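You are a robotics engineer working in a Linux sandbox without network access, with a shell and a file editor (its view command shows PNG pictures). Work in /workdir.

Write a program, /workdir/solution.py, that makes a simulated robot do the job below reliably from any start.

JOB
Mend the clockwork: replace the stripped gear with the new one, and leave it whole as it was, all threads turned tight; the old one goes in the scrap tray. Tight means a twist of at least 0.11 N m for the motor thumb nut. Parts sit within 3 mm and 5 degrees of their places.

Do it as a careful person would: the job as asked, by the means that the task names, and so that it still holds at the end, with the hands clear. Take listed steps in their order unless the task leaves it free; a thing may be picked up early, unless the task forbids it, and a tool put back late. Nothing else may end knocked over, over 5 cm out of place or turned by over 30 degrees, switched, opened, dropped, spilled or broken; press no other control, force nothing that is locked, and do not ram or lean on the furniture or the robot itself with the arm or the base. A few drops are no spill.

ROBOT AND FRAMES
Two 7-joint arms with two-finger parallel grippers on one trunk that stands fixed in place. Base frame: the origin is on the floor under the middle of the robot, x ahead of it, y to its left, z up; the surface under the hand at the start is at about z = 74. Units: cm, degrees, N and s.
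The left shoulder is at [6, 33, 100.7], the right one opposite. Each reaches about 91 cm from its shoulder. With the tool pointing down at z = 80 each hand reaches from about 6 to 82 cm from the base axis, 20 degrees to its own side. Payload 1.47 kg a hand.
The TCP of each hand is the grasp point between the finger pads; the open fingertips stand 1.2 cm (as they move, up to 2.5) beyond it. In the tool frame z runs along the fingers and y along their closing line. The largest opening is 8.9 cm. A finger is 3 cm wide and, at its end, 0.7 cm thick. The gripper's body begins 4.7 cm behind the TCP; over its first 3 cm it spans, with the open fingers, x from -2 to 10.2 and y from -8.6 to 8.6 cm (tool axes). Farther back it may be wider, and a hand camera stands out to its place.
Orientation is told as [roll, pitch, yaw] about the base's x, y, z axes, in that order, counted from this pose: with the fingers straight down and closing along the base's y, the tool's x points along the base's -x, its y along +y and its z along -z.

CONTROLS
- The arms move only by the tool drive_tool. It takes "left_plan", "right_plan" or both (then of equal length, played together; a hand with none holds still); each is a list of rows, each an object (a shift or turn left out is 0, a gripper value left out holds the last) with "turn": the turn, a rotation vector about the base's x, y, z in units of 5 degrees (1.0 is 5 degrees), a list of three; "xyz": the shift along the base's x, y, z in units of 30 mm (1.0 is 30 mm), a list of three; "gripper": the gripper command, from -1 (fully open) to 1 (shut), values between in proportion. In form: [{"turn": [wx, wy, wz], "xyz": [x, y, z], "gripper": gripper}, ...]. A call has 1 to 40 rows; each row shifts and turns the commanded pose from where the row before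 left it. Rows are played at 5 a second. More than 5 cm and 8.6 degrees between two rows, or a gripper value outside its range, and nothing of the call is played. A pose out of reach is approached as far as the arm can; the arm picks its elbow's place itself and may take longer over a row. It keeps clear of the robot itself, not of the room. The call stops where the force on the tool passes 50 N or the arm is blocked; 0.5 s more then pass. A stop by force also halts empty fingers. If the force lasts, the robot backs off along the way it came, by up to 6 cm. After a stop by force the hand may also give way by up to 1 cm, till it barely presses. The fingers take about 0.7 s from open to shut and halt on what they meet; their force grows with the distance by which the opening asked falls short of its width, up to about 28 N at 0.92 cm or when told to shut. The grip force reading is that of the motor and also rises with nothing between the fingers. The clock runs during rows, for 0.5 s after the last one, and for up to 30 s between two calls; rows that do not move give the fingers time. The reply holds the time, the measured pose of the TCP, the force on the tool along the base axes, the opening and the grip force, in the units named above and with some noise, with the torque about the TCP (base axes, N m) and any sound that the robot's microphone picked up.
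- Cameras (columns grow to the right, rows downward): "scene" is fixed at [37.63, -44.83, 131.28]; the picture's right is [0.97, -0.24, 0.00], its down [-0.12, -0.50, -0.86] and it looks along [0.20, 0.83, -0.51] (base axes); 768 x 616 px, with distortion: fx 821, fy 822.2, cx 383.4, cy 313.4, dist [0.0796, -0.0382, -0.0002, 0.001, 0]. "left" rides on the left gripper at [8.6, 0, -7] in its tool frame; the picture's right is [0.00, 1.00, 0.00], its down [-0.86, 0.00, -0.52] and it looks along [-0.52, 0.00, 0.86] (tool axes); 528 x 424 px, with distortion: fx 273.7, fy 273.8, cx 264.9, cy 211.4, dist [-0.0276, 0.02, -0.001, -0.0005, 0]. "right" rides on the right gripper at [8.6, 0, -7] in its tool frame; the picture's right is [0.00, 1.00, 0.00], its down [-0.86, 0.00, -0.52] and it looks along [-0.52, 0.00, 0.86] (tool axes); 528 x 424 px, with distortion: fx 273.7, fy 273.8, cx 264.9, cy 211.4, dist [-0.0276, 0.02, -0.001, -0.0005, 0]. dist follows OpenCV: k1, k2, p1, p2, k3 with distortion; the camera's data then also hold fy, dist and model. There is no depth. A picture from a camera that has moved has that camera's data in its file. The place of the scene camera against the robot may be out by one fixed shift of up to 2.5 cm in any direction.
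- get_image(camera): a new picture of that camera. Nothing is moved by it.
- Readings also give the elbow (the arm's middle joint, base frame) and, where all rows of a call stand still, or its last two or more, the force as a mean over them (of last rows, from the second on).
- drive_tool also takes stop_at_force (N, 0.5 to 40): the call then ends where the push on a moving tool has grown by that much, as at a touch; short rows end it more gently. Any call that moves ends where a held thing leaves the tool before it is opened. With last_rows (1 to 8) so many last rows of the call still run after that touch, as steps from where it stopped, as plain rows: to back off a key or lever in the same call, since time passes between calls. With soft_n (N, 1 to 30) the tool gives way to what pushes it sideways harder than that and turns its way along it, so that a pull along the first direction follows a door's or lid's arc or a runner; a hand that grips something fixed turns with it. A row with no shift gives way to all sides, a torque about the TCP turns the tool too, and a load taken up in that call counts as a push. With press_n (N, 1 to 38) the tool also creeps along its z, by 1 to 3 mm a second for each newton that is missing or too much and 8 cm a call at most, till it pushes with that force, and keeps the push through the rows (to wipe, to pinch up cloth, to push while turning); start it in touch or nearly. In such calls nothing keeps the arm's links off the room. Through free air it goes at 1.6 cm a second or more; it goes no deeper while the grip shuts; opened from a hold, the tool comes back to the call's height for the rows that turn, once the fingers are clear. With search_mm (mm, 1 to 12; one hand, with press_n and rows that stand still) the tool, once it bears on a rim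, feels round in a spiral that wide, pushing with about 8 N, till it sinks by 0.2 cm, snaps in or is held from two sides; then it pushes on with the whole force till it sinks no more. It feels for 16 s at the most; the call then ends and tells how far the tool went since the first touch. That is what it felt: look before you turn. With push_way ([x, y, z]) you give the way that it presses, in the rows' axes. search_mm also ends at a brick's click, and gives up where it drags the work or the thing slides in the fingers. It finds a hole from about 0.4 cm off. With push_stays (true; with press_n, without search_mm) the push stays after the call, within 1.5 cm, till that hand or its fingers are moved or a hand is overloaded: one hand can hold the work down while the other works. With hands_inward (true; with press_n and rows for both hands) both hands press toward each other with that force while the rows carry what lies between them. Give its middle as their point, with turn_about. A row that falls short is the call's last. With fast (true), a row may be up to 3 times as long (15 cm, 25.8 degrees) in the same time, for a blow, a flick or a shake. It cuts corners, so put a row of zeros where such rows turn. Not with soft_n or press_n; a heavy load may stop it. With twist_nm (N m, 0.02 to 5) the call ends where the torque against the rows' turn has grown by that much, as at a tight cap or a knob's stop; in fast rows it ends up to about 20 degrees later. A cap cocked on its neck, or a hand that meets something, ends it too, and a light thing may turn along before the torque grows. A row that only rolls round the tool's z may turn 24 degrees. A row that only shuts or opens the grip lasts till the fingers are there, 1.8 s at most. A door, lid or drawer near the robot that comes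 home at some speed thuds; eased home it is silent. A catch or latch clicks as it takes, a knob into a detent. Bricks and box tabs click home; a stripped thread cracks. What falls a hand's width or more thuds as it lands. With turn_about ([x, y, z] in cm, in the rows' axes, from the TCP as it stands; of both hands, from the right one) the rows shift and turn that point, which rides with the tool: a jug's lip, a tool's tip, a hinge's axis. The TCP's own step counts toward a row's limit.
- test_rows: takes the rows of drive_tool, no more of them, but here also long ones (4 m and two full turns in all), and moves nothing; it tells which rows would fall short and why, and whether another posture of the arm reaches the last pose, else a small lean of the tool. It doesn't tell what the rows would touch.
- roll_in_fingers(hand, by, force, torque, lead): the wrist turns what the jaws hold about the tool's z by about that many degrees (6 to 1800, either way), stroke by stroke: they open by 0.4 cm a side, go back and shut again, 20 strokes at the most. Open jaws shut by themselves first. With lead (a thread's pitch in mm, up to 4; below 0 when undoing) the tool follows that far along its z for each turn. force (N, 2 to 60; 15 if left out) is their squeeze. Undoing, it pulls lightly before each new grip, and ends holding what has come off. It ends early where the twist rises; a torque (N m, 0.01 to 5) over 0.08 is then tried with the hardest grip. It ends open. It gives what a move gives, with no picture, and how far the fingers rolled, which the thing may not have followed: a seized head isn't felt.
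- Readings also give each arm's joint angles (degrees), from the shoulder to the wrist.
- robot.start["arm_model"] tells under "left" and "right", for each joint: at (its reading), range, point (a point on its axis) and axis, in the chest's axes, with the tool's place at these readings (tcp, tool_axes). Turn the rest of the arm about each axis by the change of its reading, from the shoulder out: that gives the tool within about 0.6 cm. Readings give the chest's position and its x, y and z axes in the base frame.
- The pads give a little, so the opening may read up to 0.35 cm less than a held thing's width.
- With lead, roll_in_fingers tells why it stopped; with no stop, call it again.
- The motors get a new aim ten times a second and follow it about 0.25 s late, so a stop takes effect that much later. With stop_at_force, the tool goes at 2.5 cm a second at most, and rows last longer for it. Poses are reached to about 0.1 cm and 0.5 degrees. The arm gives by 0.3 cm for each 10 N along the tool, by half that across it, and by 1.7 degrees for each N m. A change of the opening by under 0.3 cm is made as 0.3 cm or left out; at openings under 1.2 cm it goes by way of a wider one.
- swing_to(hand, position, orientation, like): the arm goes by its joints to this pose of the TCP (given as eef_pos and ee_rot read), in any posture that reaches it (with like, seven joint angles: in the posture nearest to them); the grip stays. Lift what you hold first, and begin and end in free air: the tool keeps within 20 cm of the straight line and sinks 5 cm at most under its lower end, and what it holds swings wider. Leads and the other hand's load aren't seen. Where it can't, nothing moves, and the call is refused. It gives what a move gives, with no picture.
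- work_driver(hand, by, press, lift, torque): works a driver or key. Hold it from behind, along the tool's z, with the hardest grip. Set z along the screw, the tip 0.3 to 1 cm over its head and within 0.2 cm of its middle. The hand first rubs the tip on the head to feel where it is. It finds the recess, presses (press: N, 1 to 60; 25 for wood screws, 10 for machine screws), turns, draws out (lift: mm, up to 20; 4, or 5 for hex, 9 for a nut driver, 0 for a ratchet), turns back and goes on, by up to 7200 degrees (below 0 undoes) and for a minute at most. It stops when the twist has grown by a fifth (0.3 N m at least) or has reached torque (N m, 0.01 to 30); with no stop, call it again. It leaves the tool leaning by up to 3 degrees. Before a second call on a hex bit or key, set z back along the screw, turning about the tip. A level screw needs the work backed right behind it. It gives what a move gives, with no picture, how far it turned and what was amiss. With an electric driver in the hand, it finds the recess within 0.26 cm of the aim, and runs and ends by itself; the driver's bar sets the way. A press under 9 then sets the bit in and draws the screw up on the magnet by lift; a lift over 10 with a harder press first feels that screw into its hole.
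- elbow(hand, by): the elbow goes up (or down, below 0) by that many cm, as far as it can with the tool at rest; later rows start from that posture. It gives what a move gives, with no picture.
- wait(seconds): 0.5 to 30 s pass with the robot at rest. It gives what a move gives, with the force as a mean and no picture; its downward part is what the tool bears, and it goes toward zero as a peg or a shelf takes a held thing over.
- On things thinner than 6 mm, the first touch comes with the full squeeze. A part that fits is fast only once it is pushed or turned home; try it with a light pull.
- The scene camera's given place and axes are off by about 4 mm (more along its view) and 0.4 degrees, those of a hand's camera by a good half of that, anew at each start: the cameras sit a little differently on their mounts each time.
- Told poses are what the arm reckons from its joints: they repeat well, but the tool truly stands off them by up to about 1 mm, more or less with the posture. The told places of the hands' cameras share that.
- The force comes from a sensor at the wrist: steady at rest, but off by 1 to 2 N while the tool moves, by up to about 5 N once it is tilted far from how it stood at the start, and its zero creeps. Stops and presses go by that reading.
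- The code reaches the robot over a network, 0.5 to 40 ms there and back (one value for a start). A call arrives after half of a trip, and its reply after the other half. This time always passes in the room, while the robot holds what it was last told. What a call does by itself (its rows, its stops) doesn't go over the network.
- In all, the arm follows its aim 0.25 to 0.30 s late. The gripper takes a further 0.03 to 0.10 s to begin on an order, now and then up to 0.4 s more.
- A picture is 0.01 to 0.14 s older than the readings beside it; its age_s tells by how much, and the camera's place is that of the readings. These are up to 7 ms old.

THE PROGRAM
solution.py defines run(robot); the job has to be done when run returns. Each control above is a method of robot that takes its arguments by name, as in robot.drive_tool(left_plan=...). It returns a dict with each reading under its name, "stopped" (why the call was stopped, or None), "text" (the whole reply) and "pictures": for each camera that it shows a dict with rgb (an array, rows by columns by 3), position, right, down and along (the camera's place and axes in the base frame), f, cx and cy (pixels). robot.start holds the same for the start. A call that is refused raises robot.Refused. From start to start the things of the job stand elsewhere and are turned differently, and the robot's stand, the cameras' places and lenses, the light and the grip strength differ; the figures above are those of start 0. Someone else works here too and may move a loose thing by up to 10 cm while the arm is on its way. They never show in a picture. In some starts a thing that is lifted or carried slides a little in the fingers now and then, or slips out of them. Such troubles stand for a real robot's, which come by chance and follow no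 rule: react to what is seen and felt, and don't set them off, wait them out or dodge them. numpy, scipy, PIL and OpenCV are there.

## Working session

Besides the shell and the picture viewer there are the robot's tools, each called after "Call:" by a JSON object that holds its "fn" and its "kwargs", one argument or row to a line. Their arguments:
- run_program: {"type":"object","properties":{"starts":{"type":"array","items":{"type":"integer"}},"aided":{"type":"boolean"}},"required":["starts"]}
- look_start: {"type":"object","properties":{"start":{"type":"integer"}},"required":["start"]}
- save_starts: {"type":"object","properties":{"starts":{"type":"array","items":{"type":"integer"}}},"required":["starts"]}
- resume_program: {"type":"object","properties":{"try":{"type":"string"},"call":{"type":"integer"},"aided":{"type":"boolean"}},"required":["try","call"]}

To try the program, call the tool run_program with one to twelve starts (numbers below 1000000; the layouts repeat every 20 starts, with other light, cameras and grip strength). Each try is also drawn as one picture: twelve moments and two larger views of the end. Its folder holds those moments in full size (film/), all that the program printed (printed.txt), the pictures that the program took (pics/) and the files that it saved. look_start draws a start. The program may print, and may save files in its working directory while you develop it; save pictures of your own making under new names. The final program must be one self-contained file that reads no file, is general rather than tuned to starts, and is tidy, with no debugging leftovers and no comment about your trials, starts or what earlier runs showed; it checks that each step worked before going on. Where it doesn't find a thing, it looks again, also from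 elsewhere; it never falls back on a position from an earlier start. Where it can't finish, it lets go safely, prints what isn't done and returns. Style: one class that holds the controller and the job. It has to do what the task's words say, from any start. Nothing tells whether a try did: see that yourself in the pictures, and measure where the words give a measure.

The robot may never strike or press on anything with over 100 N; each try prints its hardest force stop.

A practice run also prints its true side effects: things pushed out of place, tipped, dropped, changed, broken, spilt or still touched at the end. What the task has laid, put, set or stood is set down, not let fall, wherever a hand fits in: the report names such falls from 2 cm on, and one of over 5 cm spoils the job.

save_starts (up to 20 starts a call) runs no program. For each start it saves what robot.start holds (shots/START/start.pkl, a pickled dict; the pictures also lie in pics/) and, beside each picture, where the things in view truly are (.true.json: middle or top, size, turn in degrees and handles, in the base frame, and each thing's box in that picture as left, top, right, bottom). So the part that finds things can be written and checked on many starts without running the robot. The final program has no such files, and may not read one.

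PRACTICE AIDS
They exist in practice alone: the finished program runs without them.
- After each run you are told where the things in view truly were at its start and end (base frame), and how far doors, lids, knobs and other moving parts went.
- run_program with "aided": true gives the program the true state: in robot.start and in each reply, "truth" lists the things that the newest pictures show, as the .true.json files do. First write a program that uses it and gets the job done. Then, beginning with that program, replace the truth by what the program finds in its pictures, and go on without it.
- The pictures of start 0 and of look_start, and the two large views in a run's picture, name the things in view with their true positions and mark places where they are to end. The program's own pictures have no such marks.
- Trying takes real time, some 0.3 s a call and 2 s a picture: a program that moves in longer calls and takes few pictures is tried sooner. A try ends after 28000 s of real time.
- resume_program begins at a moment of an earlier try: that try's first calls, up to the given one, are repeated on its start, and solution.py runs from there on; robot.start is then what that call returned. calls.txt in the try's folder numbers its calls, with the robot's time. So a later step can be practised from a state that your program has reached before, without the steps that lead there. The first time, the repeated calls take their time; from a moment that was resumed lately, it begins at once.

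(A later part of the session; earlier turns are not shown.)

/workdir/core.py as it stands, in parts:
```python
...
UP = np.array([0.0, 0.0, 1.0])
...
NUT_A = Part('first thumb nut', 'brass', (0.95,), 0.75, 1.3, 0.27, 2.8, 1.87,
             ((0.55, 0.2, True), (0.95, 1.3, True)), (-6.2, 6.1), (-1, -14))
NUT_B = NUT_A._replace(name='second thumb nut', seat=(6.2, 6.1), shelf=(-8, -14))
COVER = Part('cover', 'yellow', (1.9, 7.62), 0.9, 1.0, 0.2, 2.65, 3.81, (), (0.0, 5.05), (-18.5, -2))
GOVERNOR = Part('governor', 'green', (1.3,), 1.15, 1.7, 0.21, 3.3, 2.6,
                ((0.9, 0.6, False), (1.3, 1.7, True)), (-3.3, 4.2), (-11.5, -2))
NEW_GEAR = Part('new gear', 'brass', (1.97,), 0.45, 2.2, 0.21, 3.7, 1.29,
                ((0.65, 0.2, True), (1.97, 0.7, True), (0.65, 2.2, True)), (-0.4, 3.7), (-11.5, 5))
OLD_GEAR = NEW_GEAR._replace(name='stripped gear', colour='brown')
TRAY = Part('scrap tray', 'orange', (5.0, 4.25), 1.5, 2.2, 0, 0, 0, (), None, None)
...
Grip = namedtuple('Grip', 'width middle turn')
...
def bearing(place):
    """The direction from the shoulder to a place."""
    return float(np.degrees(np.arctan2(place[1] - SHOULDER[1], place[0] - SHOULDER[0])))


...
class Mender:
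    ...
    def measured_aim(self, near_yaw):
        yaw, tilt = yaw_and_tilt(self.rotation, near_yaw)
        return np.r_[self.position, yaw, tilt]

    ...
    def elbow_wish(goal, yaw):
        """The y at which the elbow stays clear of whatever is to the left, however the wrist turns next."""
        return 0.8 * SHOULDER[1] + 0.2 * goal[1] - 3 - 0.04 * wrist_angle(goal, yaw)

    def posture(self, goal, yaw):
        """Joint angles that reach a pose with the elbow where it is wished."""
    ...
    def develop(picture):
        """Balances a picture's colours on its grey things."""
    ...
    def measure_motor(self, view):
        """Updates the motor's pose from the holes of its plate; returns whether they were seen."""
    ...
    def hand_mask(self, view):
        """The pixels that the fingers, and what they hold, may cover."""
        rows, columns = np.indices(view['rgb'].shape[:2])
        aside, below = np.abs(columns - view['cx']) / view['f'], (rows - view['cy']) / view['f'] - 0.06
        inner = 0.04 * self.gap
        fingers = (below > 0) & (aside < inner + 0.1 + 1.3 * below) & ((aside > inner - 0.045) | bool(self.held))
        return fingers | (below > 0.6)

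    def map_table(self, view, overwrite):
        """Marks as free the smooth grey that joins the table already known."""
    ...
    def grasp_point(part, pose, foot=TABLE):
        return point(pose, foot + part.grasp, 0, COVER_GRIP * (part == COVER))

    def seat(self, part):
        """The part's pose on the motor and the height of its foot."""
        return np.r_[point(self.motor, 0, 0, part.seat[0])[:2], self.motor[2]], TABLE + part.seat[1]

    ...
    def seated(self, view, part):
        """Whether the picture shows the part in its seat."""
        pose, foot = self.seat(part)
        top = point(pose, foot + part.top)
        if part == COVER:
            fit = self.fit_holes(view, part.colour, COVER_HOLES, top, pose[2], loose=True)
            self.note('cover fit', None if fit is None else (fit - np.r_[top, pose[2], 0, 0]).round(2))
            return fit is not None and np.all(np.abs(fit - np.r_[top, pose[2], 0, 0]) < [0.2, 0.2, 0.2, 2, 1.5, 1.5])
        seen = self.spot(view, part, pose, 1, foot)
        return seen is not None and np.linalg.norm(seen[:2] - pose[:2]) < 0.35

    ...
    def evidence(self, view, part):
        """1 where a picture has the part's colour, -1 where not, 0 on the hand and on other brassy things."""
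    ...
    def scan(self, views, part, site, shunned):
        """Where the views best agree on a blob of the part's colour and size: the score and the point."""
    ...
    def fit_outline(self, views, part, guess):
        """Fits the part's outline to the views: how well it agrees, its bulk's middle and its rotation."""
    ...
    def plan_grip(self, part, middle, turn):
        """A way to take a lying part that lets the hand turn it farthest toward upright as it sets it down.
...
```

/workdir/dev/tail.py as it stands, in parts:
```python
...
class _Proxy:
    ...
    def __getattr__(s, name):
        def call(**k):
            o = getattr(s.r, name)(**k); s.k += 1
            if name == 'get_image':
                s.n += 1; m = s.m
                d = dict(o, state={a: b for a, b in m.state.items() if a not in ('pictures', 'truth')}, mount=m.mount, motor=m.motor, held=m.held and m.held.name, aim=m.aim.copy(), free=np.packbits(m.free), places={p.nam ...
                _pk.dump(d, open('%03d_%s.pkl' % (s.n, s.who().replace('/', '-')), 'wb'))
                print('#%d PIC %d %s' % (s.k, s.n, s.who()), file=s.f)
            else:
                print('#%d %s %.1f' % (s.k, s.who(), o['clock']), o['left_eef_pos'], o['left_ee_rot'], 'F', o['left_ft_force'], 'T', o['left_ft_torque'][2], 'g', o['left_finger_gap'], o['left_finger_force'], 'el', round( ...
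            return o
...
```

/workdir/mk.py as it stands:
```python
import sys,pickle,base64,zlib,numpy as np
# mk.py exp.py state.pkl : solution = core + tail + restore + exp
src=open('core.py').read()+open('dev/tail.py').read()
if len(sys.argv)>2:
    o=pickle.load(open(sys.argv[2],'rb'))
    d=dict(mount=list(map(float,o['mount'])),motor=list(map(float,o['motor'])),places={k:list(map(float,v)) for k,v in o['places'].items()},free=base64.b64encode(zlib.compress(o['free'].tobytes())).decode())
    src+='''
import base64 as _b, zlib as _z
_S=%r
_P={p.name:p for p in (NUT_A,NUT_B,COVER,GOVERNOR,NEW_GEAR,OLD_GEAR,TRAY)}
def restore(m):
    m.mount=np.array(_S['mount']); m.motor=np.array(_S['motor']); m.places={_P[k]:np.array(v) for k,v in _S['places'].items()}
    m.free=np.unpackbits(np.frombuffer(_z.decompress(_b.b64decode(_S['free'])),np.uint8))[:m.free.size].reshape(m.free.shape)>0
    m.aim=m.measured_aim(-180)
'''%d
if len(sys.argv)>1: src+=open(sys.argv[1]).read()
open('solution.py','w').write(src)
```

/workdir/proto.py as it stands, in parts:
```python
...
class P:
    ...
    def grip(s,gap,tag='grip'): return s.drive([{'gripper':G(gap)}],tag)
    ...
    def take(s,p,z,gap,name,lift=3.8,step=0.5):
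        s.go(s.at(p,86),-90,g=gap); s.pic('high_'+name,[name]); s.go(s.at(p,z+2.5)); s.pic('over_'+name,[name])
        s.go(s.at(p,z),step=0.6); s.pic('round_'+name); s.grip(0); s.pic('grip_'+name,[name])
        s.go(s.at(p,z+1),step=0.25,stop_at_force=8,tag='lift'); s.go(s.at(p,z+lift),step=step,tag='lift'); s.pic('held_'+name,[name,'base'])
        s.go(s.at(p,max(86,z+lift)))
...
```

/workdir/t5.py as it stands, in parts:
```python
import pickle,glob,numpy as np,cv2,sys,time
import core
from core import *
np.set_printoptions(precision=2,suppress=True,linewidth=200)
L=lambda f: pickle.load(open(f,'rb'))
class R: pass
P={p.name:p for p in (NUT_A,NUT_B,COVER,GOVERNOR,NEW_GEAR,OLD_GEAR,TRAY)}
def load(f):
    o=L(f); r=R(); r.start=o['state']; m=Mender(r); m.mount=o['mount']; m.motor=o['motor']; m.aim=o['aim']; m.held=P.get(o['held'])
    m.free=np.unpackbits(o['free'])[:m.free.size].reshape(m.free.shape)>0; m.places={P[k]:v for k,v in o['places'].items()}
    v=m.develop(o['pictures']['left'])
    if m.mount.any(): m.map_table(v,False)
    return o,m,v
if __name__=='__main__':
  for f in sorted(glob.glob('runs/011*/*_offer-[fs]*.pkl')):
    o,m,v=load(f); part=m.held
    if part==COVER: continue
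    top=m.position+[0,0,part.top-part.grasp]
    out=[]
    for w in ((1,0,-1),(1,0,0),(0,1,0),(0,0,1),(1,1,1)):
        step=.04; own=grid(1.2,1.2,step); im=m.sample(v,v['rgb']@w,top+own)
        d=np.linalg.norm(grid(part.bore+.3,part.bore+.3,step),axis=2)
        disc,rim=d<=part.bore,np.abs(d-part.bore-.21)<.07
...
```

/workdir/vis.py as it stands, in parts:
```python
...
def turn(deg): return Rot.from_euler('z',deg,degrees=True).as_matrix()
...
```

```bash
cd /workdir && python3 - <<'E'
s=open('dev/tail.py').read()
s=s.replace("places={p.name: v for p, v in m.places.items()})","places={p.name: v for p, v in m.places.items()}, bare=np.packbits(m.bare), fitted=[p.name for p in m.fitted], astray={p.name: v for p, v in m.astray.items()}, grip=m.grip and (m.grip.width, m.grip.middle, m.grip.turn.as_quat()), setbacks=m.setbacks)")
open('dev/tail.py','w').write(s)
open('mk.py','w').write('''import sys,pickle,base64,zlib,numpy as np
# mk.py exp.py state.pkl : solution = core + tail + restore + exp
src=open('core.py').read()+open('dev/tail.py').read()
if len(sys.argv)>2:
    o=pickle.load(open(sys.argv[2],'rb'))
    pk=lambda a: base64.b64encode(zlib.compress(a.tobytes())).decode()
    lst=lambda d:{k:list(map(float,v)) for k,v in d.items()}
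    st=int(sys.argv[2].split('start')[1].split('/')[0])
    am=pickle.load(open('shots/%d/start.pkl'%(st%20),'rb'))['arm_model']
    d=dict(mount=list(map(float,o['mount'])),motor=list(map(float,o['motor'])),places=lst(o['places']),free=pk(o['free']),bare=pk(o.get('bare',o['free'])),fitted=o.get('fitted',[]),astray=lst(o.get('astray',{})),model=am)
    src+=\'\'\'
import base64 as _b, zlib as _z
_S=%r
_P={p.name:p for p in (NUT_A,NUT_B,COVER,GOVERNOR,NEW_GEAR,OLD_GEAR,TRAY)}
def restore(m):
    m.mount=np.array(_S['mount']); m.motor=np.array(_S['motor']); m.places={_P[k]:np.array(v) for k,v in _S['places'].items()}
    m.astray={_P[k]:np.array(v) for k,v in _S['astray'].items()}; m.fitted={_P[k] for k in _S['fitted']}
    m.free,m.bare=(np.unpackbits(np.frombuffer(_z.decompress(_b.b64decode(_S[k])),np.uint8))[:m.free.size].reshape(m.free.shape)>0 for k in ('free','bare'))
    j7=m.state['left_joint angles'][6]
    m.aim=m.measured_aim(j7-180+bearing(m.position))
    if 'arm_model' not in m.robot.start: print('no arm model'); m.robot.start=dict(m.robot.start,arm_model=_S['model'])
\'\'\'%d
if len(sys.argv)>1: src+=open(sys.argv[1]).read()
open('solution.py','w').write(src)
''')
open('t5.py','w').write('''import pickle,glob,numpy as np,cv2,sys,time
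import core
from core import *
np.set_printoptions(precision=2,suppress=True,linewidth=200)
L=lambda f: pickle.load(open(f,'rb'))
class R: pass
class D(Mender):
    def note(s,*w): print('   >',*w)
P={p.name:p for p in (NUT_A,NUT_B,COVER,GOVERNOR,NEW_GEAR,OLD_GEAR,TRAY)}
def view(m,o):
    st,h=m.state,m.held; m.state=o['state']; m.held=P.get(o['held'])
    v=m.develop(o['pictures']['left']); v['hand']=m.hand_mask(v); m.state,m.held=st,h
    if m.mount.any(): m.map_table(v,False)
    return v
def load(f,cls=D):
    o=L(f); r=R(); st=int(f.split('start')[1].split('/')[0])
    r.start=dict(o['state'],arm_model=L('shots/%d/start.pkl'%(st%20))['arm_model']); m=cls(r); m.mount=o['mount']; m.motor=o['motor']; m.aim=o['aim']; m.held=P.get(o['held'])
    m.free,m.bare=(np.unpackbits(o.get(k,o['free']))[:m.free.size].reshape(m.free.shape)>0 for k in ('free','bare')); m.places={P[k]:v for k,v in o['places'].items()}
    m.fitted={P[k] for k in o.get('fitted',[])}; m.astray={P[k]:v for k,v in o.get('astray',{}).items()}; m.setbacks=o.get('setbacks',0)
    if o.get('grip'): w,mi,q=o['grip']; m.grip=Grip(w,mi,Rotation.from_quat(q))
    return o,m,view(m,o)
''')
E
ls runs/014_start20 runs/012_start24 runs/012_start20; python3 -c "
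import pickle
s=pickle.load(open('shots/0/start.pkl','rb')); print(s['arm_model']['left']); print([k for k in s])"
```

```text
runs/012_start20:
001_find_motor-survey-MAIN.pkl
002_calibrate-survey-MAIN.pkl
003_calibrate-survey-MAIN.pkl
004_calibrate-survey-MAIN.pkl
005_calibrate-survey-MAIN.pkl
006_calibrate-survey-MAIN.pkl
007_survey-MAIN.pkl
008_survey-MAIN.pkl
009_approach-unscrew-take.pkl
010_approach-unscrew-take.pkl
011_approach-lift_off-take.pkl
012_approach-lift_off-take.pkl
013_approach-lift_off-take.pkl
014_find-scrap-remove.pkl
015_find-pick_up-take.pkl
016_approach-offer-fit.pkl
017_offer-fit-refit.pkl
018_fit-refit-MAIN.pkl
019_find-pick_up-take.pkl
020_approach-offer-fit.pkl
021_offer-fit-refit.pkl
022_fit-refit-MAIN.pkl
023_find-pick_up-take.pkl
024_approach-offer-fit.pkl
025_offer-fit-refit.pkl
026_fit-refit-MAIN.pkl
027_find-pick_up-take.pkl
028_approach-offer-screw_on.pkl
029_offer-screw_on-refit.pkl
030_find-pick_up-take.pkl
031_approach-offer-screw_on.pkl
032_offer-screw_on-refit.pkl
033_tighten-screw_on-refit.pkl
calls.txt
film
film.png
log.txt
pics
printed.txt
solution.py

runs/012_start24:
001_find_motor-survey-MAIN.pkl
002_calibrate-survey-MAIN.pkl
003_calibrate-survey-MAIN.pkl
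004_calibrate-survey-MAIN.pkl
005_calibrate-survey-MAIN.pkl
006_calibrate-survey-MAIN.pkl
007_survey-MAIN.pkl
008_survey-MAIN.pkl
009_approach-unscrew-take.pkl
010_approach-unscrew-take.pkl
011_approach-lift_off-take.pkl
012_approach-lift_off-take.pkl
013_approach-lift_off-take.pkl
014_find-scrap-remove.pkl
015_find-pick_up-take.pkl
016_approach-offer-fit.pkl
017_offer-fit-refit.pkl
018_fit-refit-MAIN.pkl
019_find-pick_up-take.pkl
020_find-pick_up-take.pkl
021_find-pick_up-take.pkl
022_find-pick_up-take.pkl
023_find-pick_up-take.pkl
024_find-pick_up-take.pkl
025_find-pick_up-take.pkl
026_find-pick_up-take.pkl
027_find-pick_up-take.pkl
028_find-pick_up-take.pkl
029_find-pick_up-take.pkl
030_find-pick_up-take.pkl
031_find-pick_up-take.pkl
032_find-pick_up-take.pkl
033_find-pick_up-take.pkl
034_find-pick_up-take.pkl
035_find-pick_up-take.pkl
036_find-pick_up-take.pkl
037_find-pick_up-take.pkl
038_find-pick_up-take.pkl
039_find-pick_up-take.pkl
040_find-pick_up-take.pkl
041_find-pick_up-take.pkl
042_find-pick_up-take.pkl
043_find-pick_up-take.pkl
044_find-pick_up-take.pkl
045_find-pick_up-take.pkl
046_find-pick_up-take.pkl
047_find-pick_up-take.pkl
048_find-pick_up-take.pkl
049_find-pick_up-take.pkl
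050_find-pick_up-take.pkl
051_find-pick_up-take.pkl
052_find-pick_up-take.pkl
053_find-pick_up-take.pkl
054_find-pick_up-take.pkl
055_find-pick_up-take.pkl
calls.txt
film
film.png
log.txt
pics
printed.txt
solution.py

runs/014_start20:
001_MAIN-_run_code-_run_module_as_main.pkl
002_MAIN-_run_code-_run_module_as_main.pkl
003_MAIN-_run_code-_run_module_as_main.pkl
004_MAIN-_run_code-_run_module_as_main.pkl
005_MAIN-_run_code-_run_module_as_main.pkl
006_MAIN-_run_code-_run_module_as_main.pkl
007_find-pick_up-MAIN.pkl
008_MAIN-_run_code-_run_module_as_main.pkl
009_MAIN-_run_code-_run_module_as_main.pkl
010_MAIN-_run_code-_run_module_as_main.pkl
011_find-pick_up-MAIN.pkl
012_find-pick_up-MAIN.pkl
013_find-pick_up-MAIN.pkl
014_find-pick_up-MAIN.pkl
015_find-pick_up-MAIN.pkl
016_find-pick_up-MAIN.pkl
calls.txt
film
film.png
log.txt
pics
printed.txt
solution.py
{'at': [-43.52, -35.74, 27.08, 128.34, 15.48, 84.53, 157.44], 'range': [[-175.0, 175.0], [-116.0, 118.0], [-175.0, 175.0], [-3.0, 181.0], [-175.0, 175.0], [-95.0, 178.0], [-175.0, 175.0]], 'point': [[6.0, 33.0, 0.0], [6.0, 33.0, 0.0], [-6.41, 21.22, 23.78], [-2.01, 22.1, 26.51], [30.94, 33.5, 30.67], [30.94, 33.5, 30.67], [37.96, 36.41, 20.97]], 'axis': [[0.0, 0.0, -1.0], [-0.6886, 0.7252, 0.0], [0.4236, 0.4022, -0.8117], [-0.3451, 0.9001, 0.2659], [-0.9197, -0.3808, 0.0957], [-0.3826, 0.9239, 0.0003], [0.0003, -0.0001, 1.0]], 'slides': [False, False, False, False, False, False, False], 'tcp': [37.95, 36.41, 5.99], 'tool_axes': [[-1.0, 0.0012, 0.0003], [0.0012, 1.0, 0.0001], [-0.0003, 0.0001, -1.0]]}
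['stopped', 'text', 'clock', 'left_eef_pos', 'left_ee_rot', 'left_ft_force', 'left_ft_torque', 'left_finger_gap', 'left_finger_force', 'left_joint angles', 'left_elbow', 'right_eef_pos', 'right_ee_rot', 'right_ft_force', 'right_ft_torque', 'right_finger_gap', 'right_finger_force', 'right_joint angles', 'right_elbow', 'chest position', 'chest axes', 'pictures', 'arm_model']
```

```bash
cd /workdir && cat > t8.py <<'E'
from t5 import *
def go(files,part,site,fitted=(),drop=()):
    o,m,v=load(files[0]); m.fitted=set(fitted)
    for p in (part,*drop): m.places.pop(p,None)
    views=[view(m,L(f)) for f in files]
    views=[dict(v,evidence=m.evidence(v,part)) for v in views]
    t=time.process_time(); s,g=m.scan(views,part,np.array(site),[]); print('scan',s,g,time.process_time()-t)
    t=time.process_time(); a,mid,turn=m.fit_outline(views,part,g); print('fit',a,mid,turn.apply(UP),time.process_time()-t)
    t=time.process_time(); r,grip,pitch=m.plan_grip(part,mid,turn); print(time.process_time()-t)
    return m,views
if __name__=='__main__':
    go(sorted(glob.glob('runs/014_start20/*.pkl'))[7:10],GOVERNOR,(47,2))
    go(sorted(glob.glob('runs/012_start24/*.pkl'))[19:23],GOVERNOR,L('runs/012_start24/019_find-pick_up-take.pkl')['places']['governor'][:2],[NEW_GEAR])
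E
python3 t8.py; grep -i governor runs/012_start24/printed.txt | head
```

```text
scan 0.3957769795894623 [44.8  2.  74.7] 0.17562606300000005
   > fits [(1295, 180), (1293, 178), (1292, 178), (1291, 177), (1289, 179), (1287, 178), (1285, 178), (1282, 177), (1278, 178)]
fit 0.55285347 [44.81  2.04 74.7 ] [ 0.  0. -1.] 0.9350700209999999
   > plan 2.4 (np.float64(-60.0), array([-0., -0., -0.])) [0.3  0.   0.55] 70 [-0.94  0.   -0.34]
2.44406711
scan 0.4270857476703926 [47.22 15.81 74.7 ] 0.19653730500000055
   > fits [(2295, 123), (2266, 130), (2262, 124), (2246, 114), (2244, 116), (2230, 121), (2223, 111), (2125, 120), (2091, 107)]
fit 0.8084186 [47.13 15.89 75.22] [ 0.83  0.12 -0.55] 1.3333780769999999
   > plan 1.97 (np.float64(-171.64998360716868), array([-3.37, 22.96, -0.  ])) [-0.9   0.    0.55] 20 [-0.98 -0.    0.17]
0.3087571320000002
the governor slipped out of the fingers
the governor was not found
the governor was not found
the governor was not found
the governor was not found
not done: the governor was not found
```

```bash
cd /workdir && cat > t9.py <<'E'
from t5 import *
class Q(Mender):
    def note(s,*w): s.last=w
import re
for d in sorted(glob.glob('runs/012_*')):
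    fs=sorted(glob.glob(d+'/*.pkl'))
    out=[]
    for f in fs:
        if not re.search('approach-(unscrew|lift_off)|_fit-refit',f): continue
        o,m,v=load(f,Q)
        if not m.measure_motor(v): out.append('nomotor'); continue
        pos=np.array(o['state']['left_eef_pos'])
        part=min((NUT_A,NUT_B,COVER,GOVERNOR,OLD_GEAR),key=lambda p:np.linalg.norm(m.grasp_point(p,m.seat(p)[0])[:2]-pos[:2]))
        if part==OLD_GEAR and 'refit' in f: part=NEW_GEAR
        ok=m.seated(v,part)
        if part==COVER: out.append('cov%d'%ok)
        else: out.append('%s%d:%.2f,%.2f'%(part.name[:3],ok,m.last[2],np.linalg.norm(m.last[3][:2]-m.seat(part)[0][:2])))
    print(d[-2:],*out)
o,m,v=load('runs/012_start22/009_approach-unscrew-take.pkl')
for g in ((45,18,102),(65,12,87),(45,21,87),(60,40,87),(35,0,87)):
  for yaw in (-60,-90,-180,-270):
    t=time.process_time(); print(g,yaw,m.posture(np.array(g,float),yaw),round(m.elbow_wish(np.array(g,float),yaw)),round(time.process_time()-t,2))
E
python3 t9.py
```

```text
20 fir1:0.94,0.10 sec1:0.94,0.23 cov1 gov1:0.94,0.20 str1:0.73,0.20 new1:0.92,0.20 gov1:0.94,0.20 cov1
21 fir1:0.93,0.10 sec1:0.95,0.22 cov1 gov1:0.92,0.20 str1:0.74,0.20 new1:0.96,0.20 gov1:0.93,0.20 cov1
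22 fir1:0.95,0.23 sec1:0.95,0.14 cov1 gov1:0.94,0.20 str1:0.78,0.28 new1:0.94,0.20 gov1:0.94,0.20 cov1
24 fir1:0.94,0.14 sec1:0.93,0.00 cov1 gov1:0.94,0.20 str1:0.75,0.20 new1:0.93,0.20
25 fir1:0.95,0.14 sec1:0.95,0.14 cov1 gov1:0.94,0.20 str1:0.76,0.21 new1:0.94,0.20 gov1:0.94,0.20 cov1
26 fir1:0.95,0.15 sec1:0.95,0.14 cov1 gov1:0.94,0.20 str1:0.80,0.29 new1:0.92,0.20 gov1:0.95,0.20 cov1
27 fir1:0.95,0.14 sec1:0.95,0.14 cov1 gov1:0.95,0.20
28 fir1:0.94,0.10 sec1:0.95,0.14 cov1
29 fir1:0.94,0.23 sec1:0.87,0.14 cov1 gov1:0.94,0.20 str1:0.80,0.20 new1:0.93,0.20 gov1:0.94,0.20 cov1
31 fir1:0.95,0.15 sec1:0.94,0.14 cov1 gov1:0.94,0.20 str1:0.80,0.20 new1:0.93,0.20 gov1:0.93,0.20 cov1
32 fir1:0.92,0.22 sec1:0.93,0.01 cov1 gov1:0.94,0.20 str1:0.79,0.20 new1:0.93,0.20 gov1:0.94,0.20 cov1
33 fir1:0.95,0.23 sec1:0.94,0.14 cov1 gov1:0.94,0.20 str1:0.77,0.20 new1:0.93,0.20 gov1:0.94,0.20 cov1
(45, 18, 102) -60 [-51.09 -27.61  60.43 119.3   24.5   76.45 120.2 ] 21 0.03
(45, 18, 102) -90 [-47.88 -25.28  58.55 119.51  22.11  75.43  92.22] 23 0.03
(45, 18, 102) -180 [-35.08 -18.85  49.44 120.04  14.87  73.03   8.38] 26 0.02
(45, 18, 102) -270 [-13.44 -13.72  31.22 120.36   7.45  71.58 -75.31] 30 0.02
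(65, 12, 87) -60 [ 41.96  39.49 -30.71  82.71  21.26  63.62 127.53] 20 0.01
(65, 12, 87) -90 [ 37.64  38.01 -24.48  82.96  16.7   62.64 100.05] 21 0.01
(65, 12, 87) -180 [23.18 35.63 -4.77 83.4   3.17 61.11 17.77] 25 0.02
(65, 12, 87) -270 [  8.02  36.5   15.53  83.25 -10.43  61.67 -64.39] 29 0.02
(45, 21, 87) -60 [-64.67 -20.89  80.02 137.05  27.26  50.08 116.38] 22 0.03
(45, 21, 87) -90 [-63.05 -18.35  78.74 137.31  24.15  49.    88.73] 23 0.03
(45, 21, 87) -180 [-54.63 -11.04  71.09 137.95  14.44  46.59   6.1 ] 27 0.03
(45, 21, 87) -270 [-23.32  -4.72  40.26 138.26   4.28  45.43 -76.16] 31 0.02
(60, 40, 87) -60 [ 33.56  27.71 -46.64 106.6   24.05  56.03  96.41] 27 0.01
(60, 40, 87) -90 [ 29.2   25.73 -41.29 106.85  20.46  55.02  68.77] 28 0.01
(60, 40, 87) -180 [ 12.15  21.39 -21.64 107.38   9.69  53.01 -13.99] 32 0.01
(60, 40, 87) -270 [ -9.68  20.05   2.53 107.52  -1.1   52.46 -96.63] 35 0.02
(35, 0, 87) -60 [132.01  36.08 -89.57 128.93  43.25  59.25 136.85] 17 0.03
(35, 0, 87) -90 [132.08  32.11 -88.56 129.39  39.42  56.79 109.53] 18 0.03
(35, 0, 87) -180 [131.4   20.79 -85.38 130.65  27.12  50.91  28.44] 21 0.03
(35, 0, 87) -270 [126.63  10.02 -79.   131.55  13.43  47.31 -51.39] 25 0.02
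```

```bash
cd /workdir && sed -i 's/np.linalg.norm(seen\[:2\] - pose\[:2\]) < 0.35/np.linalg.norm(seen[:2] - pose[:2]) < 0.45/' core.py && python3 mk.py
```

```text
(no output)
```

Call:
{"fn": "run_program", "kwargs": {
  "starts": [22,24,27,28],
  "aided": true
}}

```text
start 22: the program ran to its end; ended at 592 s after 369 calls; force stops 0; side effects: none; picture: runs/015_start22/film.png
truly, at the start (base frame, cm): red spring barrel middle [49.1, 19.2, 77.5], turned -90.0 degrees; steel double gear middle [45.3, 19.2, 78.5], turned -90.0 degrees; new gear middle [40.4, 39.2, 75.1], turned 39.0 degrees; yellow motor cover middle [45.3, 16.6, 79.6], turned -90.0 degrees; motor winder middle [49.1, 19.2, 80.5], turned -90.0 degrees; motor thumb nut middle [45.3, 22.8, 80.8], turned -90.0 degrees; motor thumb nut middle [45.3, 10.4, 80.8], turned -90.0 degrees; stripped gear middle [45.3, 16.2, 78.8], turned -90.0 degrees; scrap tray top [31.8, 32.0, 74.4], turned -90.0 degrees; red wheelset middle [52.3, -10.9, 76.6], turned -90.0 degrees; boiler collar middle [43.3, -9.5, 74.4], turned -90.0 degrees; red wheelset middle [52.3, -16.5, 76.6], turned -90.0 degrees; green boiler middle [35.8, -12.7, 76.3], turned -90.0 degrees; scrap tray middle [31.8, 32.0, 75.1], turned -90.0 degrees; motor base middle [45.3, 16.6, 77.7], turned -90.0 degrees; boiler collar middle [43.3, -15.7, 74.4], turned -90.0 degrees
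truly, at the end (base frame, cm): red spring barrel middle [49.1, 19.2, 77.5], turned -90.0 degrees; steel double gear middle [45.3, 19.2, 78.5], turned -90.0 degrees; new gear middle [45.3, 16.2, 78.8], turned 39.0 degrees; yellow motor cover middle [45.3, 16.6, 79.6], turned -90.0 degrees; motor winder middle [49.1, 19.2, 80.5], turned -90.0 degrees; motor thumb nut middle [45.4, 22.8, 80.8], turned 94.0 degrees; motor thumb nut middle [45.3, 10.4, 80.8], turned 117.0 degrees; stripped gear middle [32.0, 32.2, 75.5], turned -90.0 degrees; scrap tray top [31.8, 32.0, 74.4], turned -90.0 degrees; scrap tray middle [31.8, 32.0, 75.1], turned -90.0 degrees; motor base middle [45.3, 16.6, 77.7], turned -90.0 degrees; white lantern middle [34.8, -27.5, 75.1], turned -90.0 degrees; white lantern middle [27.8, -27.5, 75.1], turned -90.0 degrees; steel whistle middle [27.8, -22.5, 75.2], turned -90.0 degrees; brass steam dome middle [35.8, -23.5, 75.0], turned -90.0 degrees; engine frame middle [30.3, -41.5, 78.5], turned -90.0 degrees
The clockwork is mended.

start 24: the program ran to its end; ended at 574 s after 330 calls; force stops 0; side effects: none; picture: runs/015_start24/film.png
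truly, at the start (base frame, cm): red spring barrel middle [59.1, 24.2, 77.5], turned -90.0 degrees; steel double gear middle [55.3, 24.2, 78.5], turned -90.0 degrees; new gear middle [50.8, 43.1, 75.1], turned 119.0 degrees; green governor middle [55.3, 18.3, 79.0], turned -90.0 degrees; yellow motor cover middle [55.3, 21.6, 79.6], turned -90.0 degrees; motor winder middle [59.1, 24.2, 80.5], turned -90.0 degrees; motor thumb nut middle [55.3, 27.8, 80.8], turned -90.0 degrees; motor thumb nut middle [55.3, 15.4, 80.8], turned -90.0 degrees; stripped gear middle [55.3, 21.2, 78.8], turned -90.0 degrees; scrap tray top [41.8, 37.0, 74.4], turned -90.0 degrees; green boiler middle [45.8, -7.7, 76.3], turned -90.0 degrees; boiler collar middle [53.3, -4.5, 74.4], turned -90.0 degrees; red buffer beam middle [37.8, -4.0, 74.5], turned -90.0 degrees; scrap tray middle [41.8, 37.0, 75.1], turned -90.0 degrees; boiler collar middle [53.3, -10.7, 74.4], turned -90.0 degrees; red wheelset middle [62.3, -5.9, 76.6], turned -90.0 degrees
truly, at the end (base frame, cm): red spring barrel middle [59.1, 24.3, 77.5], turned -90.0 degrees; steel double gear middle [55.3, 24.2, 78.5], turned -90.0 degrees; new gear middle [55.3, 21.2, 78.8], turned 116.0 degrees; green governor middle [55.4, 18.3, 79.0], turned -89.0 degrees; yellow motor cover middle [43.2, 16.0, 74.5], turned -91.0 degrees; motor winder middle [59.1, 24.3, 80.5], turned -90.0 degrees; motor thumb nut middle [47.5, 7.6, 74.6], turned 104.0 degrees; motor thumb nut middle [54.4, 7.7, 74.6], turned 121.0 degrees; stripped gear middle [41.9, 37.2, 75.5], turned -90.0 degrees; scrap tray top [41.8, 37.0, 74.4], turned -90.0 degrees; motor base middle [55.3, 21.7, 77.7], turned -90.0 degrees; red buffer beam middle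 [37.8, -4.0, 74.5], turned -90.0 degrees; scrap tray middle [41.8, 37.0, 75.1], turned -90.0 degrees; green boiler middle [45.8, -7.7, 76.3], turned -90.0 degrees; boiler collar middle [53.3, -4.5, 74.4], turned -90.0 degrees; engine frame middle [40.3, -36.5, 78.5], turned -90.0 degrees
the cover stands in an awkward place
the fingers met something on their way to the cover
the fingers met something on their way to the cover
the jaws shut to 2.62 cm on the cover
the fingers met something on their way to the cover
the fingers met something on their way to the cover
the fingers met something on their way to the cover
the arm was stopped in row 1 (left hand): the held thing left the tool; the commanded pose is now the measured one
Not done: fit the cover; tighten the first thumb nut; tighten the second thumb nut; see the stripped gear in the tray

start 27: the program ran to its end; ended at 637 s after 396 calls; force stops 0; side effects: none; picture: runs/015_start27/film.png
truly, at the start (base frame, cm): red spring barrel middle [59.1, 14.2, 77.5], turned -90.0 degrees; steel double gear middle [55.3, 14.2, 78.5], turned -90.0 degrees; new gear middle [51.0, 35.8, 75.1], turned 123.0 degrees; yellow motor cover middle [55.3, 11.6, 79.6], turned -90.0 degrees; motor winder middle [59.1, 14.2, 80.5], turned -90.0 degrees; motor thumb nut middle [55.3, 17.8, 80.8], turned -90.0 degrees; motor thumb nut middle [55.3, 5.4, 80.8], turned -90.0 degrees; stripped gear middle [55.3, 11.2, 78.8], turned -90.0 degrees; scrap tray top [41.8, 27.0, 74.4], turned -90.0 degrees; motor base middle [55.3, 11.6, 77.7], turned -90.0 degrees; green boiler middle [45.8, -17.7, 76.3], turned -90.0 degrees; boiler collar middle [53.3, -14.5, 74.4], turned -90.0 degrees; scrap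 tray middle [41.8, 27.0, 75.1], turned -90.0 degrees; red buffer beam middle [37.8, -14.0, 74.5], turned -90.0 degrees; red wheelset middle [62.3, -15.9, 76.6], turned -90.0 degrees; boiler collar middle [53.3, -20.7, 74.4], turned -90.0 degrees
truly, at the end (base frame, cm): red spring barrel middle [59.1, 14.3, 77.5], turned -90.0 degrees; steel double gear middle [55.3, 14.3, 78.5], turned -90.0 degrees; new gear middle [55.2, 11.3, 78.8], turned 115.0 degrees; yellow motor cover middle [55.3, 11.7, 79.6], turned -90.0 degrees; motor winder middle [59.1, 14.3, 80.5], turned -90.0 degrees; motor thumb nut middle [55.3, 17.9, 80.8], turned 101.0 degrees; motor thumb nut middle [55.2, 5.5, 80.8], turned 115.0 degrees; stripped gear middle [41.9, 27.1, 75.5], turned -90.0 degrees; scrap tray top [41.8, 27.0, 74.4], turned -90.0 degrees; scrap tray middle [41.8, 27.0, 75.1], turned -90.0 degrees; motor base middle [55.2, 11.7, 77.7], turned -90.0 degrees; steel whistle middle [37.8, -27.5, 75.2], turned -90.0 degrees; white lantern middle [37.8, -32.5, 75.1], turned -90.0 degrees; red buffer beam middle [37.8, -20.5, 74.5], turned -90.0 degrees; white lantern middle [44.8, -32.5, 75.1], turned -90.0 degrees; brass steam dome middle [45.8, -28.5, 75.0], turned -90.0 degrees
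the jaws shut to 0.0 cm on the new gear
the cover has shifted in the fingers
The clockwork is mended.

start 28: the program ran to its end; ended at 584 s after 354 calls; force stops 0; side effects: none; picture: runs/015_start28/film.png
truly, at the start (base frame, cm): red spring barrel middle [69.1, 14.2, 77.5], turned -90.0 degrees; steel double gear middle [65.3, 14.2, 78.5], turned -90.0 degrees; new gear middle [61.8, 32.8, 75.1], turned -79.0 degrees; yellow motor cover middle [65.3, 11.6, 79.6], turned -90.0 degrees; motor winder middle [69.1, 14.2, 80.5], turned -90.0 degrees; motor thumb nut middle [65.3, 17.8, 80.8], turned -90.0 degrees; motor thumb nut middle [65.3, 5.4, 80.8], turned -90.0 degrees; stripped gear middle [65.3, 11.2, 78.8], turned -90.0 degrees; scrap tray top [51.8, 27.0, 74.4], turned -90.0 degrees; red buffer beam middle [47.8, -14.0, 74.5], turned -90.0 degrees; scrap tray middle [51.8, 27.0, 75.1], turned -90.0 degrees; red buffer beam middle [47.8, -20.5, 74.5], turned -90.0 degrees; green boiler middle [55.8, -17.7, 76.3], turned -90.0 degrees; steel whistle middle [47.8, -27.5, 75.2], turned -90.0 degrees; boiler collar middle [63.3, -14.5, 74.4], turned -90.0 degrees; white lantern middle [47.8, -32.5, 75.1], turned -90.0 degrees
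truly, at the end (base frame, cm): red spring barrel middle [69.0, 14.4, 77.5], turned -90.0 degrees; steel double gear middle [65.2, 14.4, 78.5], turned -90.0 degrees; new gear middle [65.2, 11.4, 78.8], turned -78.0 degrees; yellow motor cover middle [65.2, 11.8, 79.6], turned -90.0 degrees; motor winder middle [69.0, 14.4, 80.5], turned -90.0 degrees; motor thumb nut middle [65.2, 18.0, 80.8], turned 99.0 degrees; motor thumb nut middle [65.3, 5.6, 80.8], turned 111.0 degrees; stripped gear middle [51.7, 27.3, 75.5], turned -89.0 degrees; scrap tray top [51.8, 27.0, 74.4], turned -90.0 degrees; scrap tray middle [51.8, 27.0, 75.1], turned -90.0 degrees; motor base middle [65.2, 11.8, 77.7], turned -90.0 degrees; steel whistle middle [47.8, -27.5, 75.2], turned -90.0 degrees; white lantern middle [47.8, -32.5, 75.1], turned -90.0 degrees; red buffer beam middle [47.8, -20.5, 74.5], turned -90.0 degrees; red buffer beam middle [47.8, -14.0, 74.5], turned -90.0 degrees; white lantern middle [54.8, -32.5, 75.1], turned -90.0 degrees
the posture was kept: it found no way there; nothing moved
The clockwork is mended.
```

```bash
cd /workdir && grep -n -B14 -A40 -m1 "SETBACK" runs/015_start24/log.txt | cut -c1-230; grep -n "   >" runs/015_start24/log.txt | tail -48 | cut -c1-220
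```

```text
225-   > in hand [ 0.02 -0.04  0.  ]
226-#204 move/offer/fit 334.8 [55.28, 18.33, 84.17] [-0.1, 0.2, -89.6] F [-0.2, 0.4, -0.6] T -0.01 g 2.59 27.4 el 19 j7 85  
227-   > offer governor [55.34 18.35 81.48] [-0.06 -0.02  2.69] -0.04
228-#205 move/lower/offer 341.4 [55.39, 18.37, 81.45] [-0.1, 0.2, -89.6] F [-1.2, 0.2, 3.0] T 0.0 g 2.59 27.9 el 18 j7 83  
229-   > short -0.03 [-1.2  0.2  3. ]
230-#206 set_jaws/let_go/fit 342.7 [55.37, 18.37, 81.44] [-0.1, 0.2, -89.6] F [0.0, 0.0, -0.6] T 0.0 g 3.81 0.0 el 18 j7 83  
231-#207 move/lift/let_go 343.9 [55.37, 18.39, 83.29] [-0.1, 0.2, -89.6] F [0.3, 0.1, -0.3] T -0.01 g 3.81 0.1 el 18 j7 84  
232-#208 move/lift/let_go 344.9 [55.32, 18.36, 86.4] [-0.1, 0.2, -89.6] F [0.2, 0.0, -0.6] T -0.01 g 3.81 0.0 el 19 j7 86  
233-#209 move/travel/approach 345.8 [55.32, 18.34, 86.43] [-0.1, 0.2, -89.6] F [0.2, -0.3, -0.2] T -0.01 g 3.81 0.1 el 19 j7 86  
234-#210 PIC 22 approach/check_seat/fit
235-   > spot governor 0.94 [55.4  18.17  0.  ]
236-#211 move/travel/find 347.9 [36.96, 18.32, 86.48] [0.0, 0.2, -89.6] F [0.1, -0.1, 0.0] T 0.0 g 4.99 0.0 el 23 j7 92  
237-#212 PIC 23 find/pick_up/fit
238-   > spot cover 0.83 [36.91 19.54  0.  ]
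239:   > SETBACK the cover stands in an awkward place
240-#213 move/lift/back_off 349.2 [36.97, 18.31, 86.48] [-0.1, 0.2, -89.6] F [0.1, -0.1, 0.0] T -0.01 g 4.99 0.0 el 23 j7 92  
241-#214 move/travel/circle 350.6 [36.1, 21.47, 86.46] [-0.1, 0.2, -68.1] F [0.1, 0.1, -0.6] T 0.0 g 8.9 0.0 el 22 j7 105  
242-#215 PIC 24 circle/locate/recover
243-#216 move/travel/circle 353.4 [38.64, 20.62, 86.49] [-0.2, 0.2, -148.3] F [0.0, 0.1, -0.3] T -0.01 g 8.9 0.2 el 27 j7 38  
244-#217 PIC 25 circle/locate/recover
245-#218 move/travel/circle 356.2 [38.26, 18.16, 86.49] [-0.2, 0.1, 131.5] F [0.1, 0.3, 0.0] T -0.01 g 8.9 0.1 el 30 j7 -33  
246-#219 PIC 26 circle/locate/recover
247-#220 move/travel/circle 359.1 [35.65, 18.05, 86.45] [-0.2, 0.0, 51.6] F [0.3, -0.2, -0.1] T -0.01 g 8.9 0.0 el 32 j7 -109  
248-#221 PIC 27 circle/locate/recover
249-   > scan 0.68 [36.895 13.823 74.7  ]
250-   > fits [(2792, 18), (2778, 17), (2670, 23), (2638, 25), (2524, 18), (2511, 145), (2509, 17), (2275, 15), (2180, 45)]
251-   > outline 0.75 [36.82  19.52  74.983] [-0.312  0.014  0.95 ]
252-   > plan 158.9 (np.float64(-276.075098595987), array([-41.428, -15.48 ,   0.   ])) [1.1  0.   0.35] 40 [ 0. -0.  1.]
253-#222 move/travel/turn_up 362.1 [36.06, 19.98, 86.49] [-0.2, 0.1, 84.0] F [0.2, 0.0, -0.7] T -0.01 g 4.99 0.1 el 30 j7 -82  
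254-#223 move/turn_up/recover 364.1 [36.08, 19.96, 86.48] [-23.6, 38.7, 75.7] F [0.4, 0.1, 0.0] T -0.05 g 4.99 0.0 el 37 j7 -148  
255-#224 move/lower/turn_up 370.5 [36.17, 19.93, 77.51] [-23.6, 38.7, 75.7] F [0.6, 0.3, 0.9] T -0.08 g 4.99 0.0 el 55 j7 -146 stopped in row 25 (left hand): the force on the tool changed by as much as was asked; the commanded pos
256-#225 move/lower/turn_up 371.6 [36.15, 19.92, 77.51] [-23.5, 38.7, 75.8] F [0.3, 0.1, 1.4] T -0.07 g 4.99 0.2 el 55 j7 -146 stopped in row 2 (left hand): the force on the tool changed by as much as was asked; the commanded pose
257-   > SETBACK the fingers met something on their way to the cover
258-#226 move/lift/back_off 374.1 [36.11, 19.94, 86.5] [-23.6, 38.6, 75.7] F [0.3, 0.4, 0.0] T -0.05 g 4.99 0.0 el 48 j7 -124  
259-#227 move/lift/tuck_elbow 375.3 [36.11, 19.95, 92.46] [-23.6, 38.6, 75.8] F [0.7, 0.5, 0.0] T -0.09 g 4.99 0.1 el 46 j7 -111  
260-#228 swing/tuck_elbow/back_off 376.9 [36.15, 19.91, 92.48] [-23.3, 38.5, 75.9] F [1.3, 0.1, 0.2] T -0.12 g 4.99 0.0 el 31 j7 -136  
261-#229 move/tuck_elbow/back_off 378.1 [36.12, 19.96, 86.5] [-23.4, 38.7, 75.7] F [0.6, 0.5, -0.2] T -0.09 g 4.99 0.1 el 32 j7 -151  
262-#230 move/travel/circle 380.9 [35.48, 18.02, 86.5] [0.2, 0.2, 51.6] F [0.1, 0.1, 0.0] T 0.0 g 8.9 0.1 el 28 j7 -117  
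263-#231 PIC 28 circle/locate/recover
264-#232 move/travel/circle 383.7 [38.16, 17.95, 86.52] [0.1, 0.1, 131.4] F [-0.3, 0.2, 0.0] T -0.01 g 8.9 0.0 el 25 j7 -44  
265-#233 PIC 29 circle/locate/recover
266-#234 move/travel/circle 386.6 [38.52, 20.57, 86.5] [0.2, 0.2, -148.7] F [-0.2, 0.3, -0.3] T 0.0 g 8.9 0.0 el 18 j7 21  
267-#235 PIC 30 circle/locate/recover
268-#236 move/travel/circle 389.4 [36.09, 21.4, 86.51] [0.2, 0.3, -68.3] F [0.2, -0.1, -0.1] T -0.01 g 8.9 0.0 el 12 j7 90  
269-#237 PIC 31 circle/locate/recover
270-   > scan 0.62 [41.42 10.12 74.7 ]
271-#238 move/travel/circle 391.1 [41.02, 11.99, 86.47] [-0.3, 0.1, -77.8] F [-0.2, 0.6, 0.1] T -0.01 g 8.9 0.1 el 11 j7 92  
272-#239 PIC 32 circle/locate/recover
273-#240 move/travel/circle 393.9 [43.36, 10.84, 86.52] [0.2, 0.4, -157.9] F [0.2, 0.1, 0.4] T -0.01 g 8.9 0.0 el 17 j7 23  
274-#241 PIC 33 circle/locate/recover
275-#242 move/travel/circle 396.8 [42.52, 8.44, 86.53] [-0.1, 0.1, 122.2] F [-0.1, 0.3, 0.2] T 0.0 g 8.9 0.1 el 23 j7 -38  
276-#243 PIC 34 circle/locate/recover
277-#244 move/travel/circle 399.6 [39.92, 8.78, 86.49] [0.0, 0.2, 42.1] F [0.1, 0.1, 0.0] T -0.01 g 8.9 0.0 el 34 j7 -94  
278-#245 PIC 35 circle/locate/recover
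279-   > scan 0.71 [41.22 10.12 74.7 ]
187:   > spot new gear 0.88 [50.93 43.25  0.  ]
198:   > in hand [ 0.02 -0.02  0.  ]
200:   > offer new gear [55.34 21.28 81.4 ] [-0.   -0.    3.15] -0.04
202:   > short -0.06 [ 0.2  0.1 -0.1]
208:   > spot new gear 0.93 [55.37 21.06  0.  ]
214:   > spot governor 0.95 [43.9  19.74  0.  ]
225:   > in hand [ 0.02 -0.04  0.  ]
227:   > offer governor [55.34 18.35 81.48] [-0.06 -0.02  2.69] -0.04
229:   > short -0.03 [-1.2  0.2  3. ]
235:   > spot governor 0.94 [55.4  18.17  0.  ]
238:   > spot cover 0.83 [36.91 19.54  0.  ]
239:   > SETBACK the cover stands in an awkward place
249:   > scan 0.68 [36.895 13.823 74.7  ]
250:   > fits [(2792, 18), (2778, 17), (2670, 23), (2638, 25), (2524, 18), (2511, 145), (2509, 17), (2275, 15), (2180, 45)]
251:   > outline 0.75 [36.82  19.52  74.983] [-0.312  0.014  0.95 ]
252:   > plan 158.9 (np.float64(-276.075098595987), array([-41.428, -15.48 ,   0.   ])) [1.1  0.   0.35] 40 [ 0. -0.  1.]
257:   > SETBACK the fingers met something on their way to the cover
270:   > scan 0.62 [41.42 10.12 74.7 ]
279:   > scan 0.71 [41.22 10.12 74.7 ]
280:   > fits [(1870, 27), (1867, 13), (1833, 19), (1814, 31), (1710, 143), (1663, 28), (1606, 21), (1466, 46), (1312, 68)]
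281:   > outline 0.6 [41.342 16.234 74.771] [-0.443  0.059  0.895]
282:   > plan 30.72 (np.float64(-98.16523744358847), array([-29.26 , -23.488,   0.   ])) [-0.9   0.    0.35] -25 [0. 0. 1.]
290:   > SETBACK the fingers met something on their way to the cover
303:   > scan 0.66 [41.342 10.234 74.7  ]
304:   > fits [(2776, 15), (2713, 14), (2696, 18), (2459, 42), (2443, 29), (2380, 33), (2176, 52), (2132, 44), (1792, 95)]
305:   > outline 0.74 [41.438 15.983 74.974] [-0.261 -0.003  0.965]
306:   > plan 3.48 (np.float64(-91.99396487606003), array([  0.175, -15.128,   0.   ])) [0.9  0.   0.35] 0 [-0. -0.  1.]
312:   > SETBACK the jaws shut to 2.62 cm on the cover
322:   > scan 0.62 [41.98 10.32 74.7 ]
323:   > fits [(2777, 17), (2724, 18), (2667, 3), (2663, 160), (2500, 22), (2446, 39), (2441, 13), (2087, 50), (2058, 48)]
324:   > outline 0.75 [42.043 16.035 74.819] [-0.285  0.012  0.959]
325:   > plan 5.86 (np.float64(-272.24544484410615), array([ -0.691, -16.535,   0.   ])) [0.1  0.   0.35] 0 [0. 0. 1.]
330:   > SETBACK the fingers met something on their way to the cover
343:   > scan 0.67 [42.043 10.235 74.7  ]
344:   > fits [(2714, 18), (2710, 17), (2643, 19), (2613, 20), (2447, 20), (2262, 27), (1991, 53), (1737, 79), (1716, 87)]
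345:   > outline 0.74 [42.094 15.991 74.926] [-0.311  0.01   0.95 ]
346:   > plan 5.6 (np.float64(-270.56287100444615), array([  4.474, -18.206,   0.   ])) [-1.1   0.    0.35] -5 [-0.  0.  1.]
351:   > SETBACK the fingers met something on their way to the cover
364:   > scan 0.67 [41.894 10.191 74.7  ]
365:   > fits [(2726, 17), (2702, 20), (2679, 20), (2658, 17), (2644, 2), (2449, 23), (2410, 20), (2025, 51), (1938, 58)]
366:   > outline 0.73 [42.068 15.894 74.82 ] [-0.296 -0.008  0.955]
367:   > plan 6.26 (np.float64(-94.06263078297377), array([ -4.594, -16.892,   0.   ])) [-1.1   0.    0.35] -5 [0. 0. 1.]
372:   > SETBACK the fingers met something on their way to the cover
382:   > scan 0.66 [42.068 10.294 74.7  ]
383:   > fits [(2707, 14), (2693, 19), (2691, 22), (2670, 20), (2646, 12), (2478, 20), (2446, 19), (2328, 35), (1800, 104)]
384:   > outline 0.73 [42.021 16.019 74.884] [-0.236  0.025  0.971]
385:   > plan 4.05 (np.float64(-91.61811183667544), array([ -1.428, -13.641,  -0.   ])) [-0.7   0.    0.35] 0 [0. 0. 1.]
390:   > SETBACK the arm was stopped in row 1 (left hand): the held thing left the tool; the commanded pose is now the measured one
```

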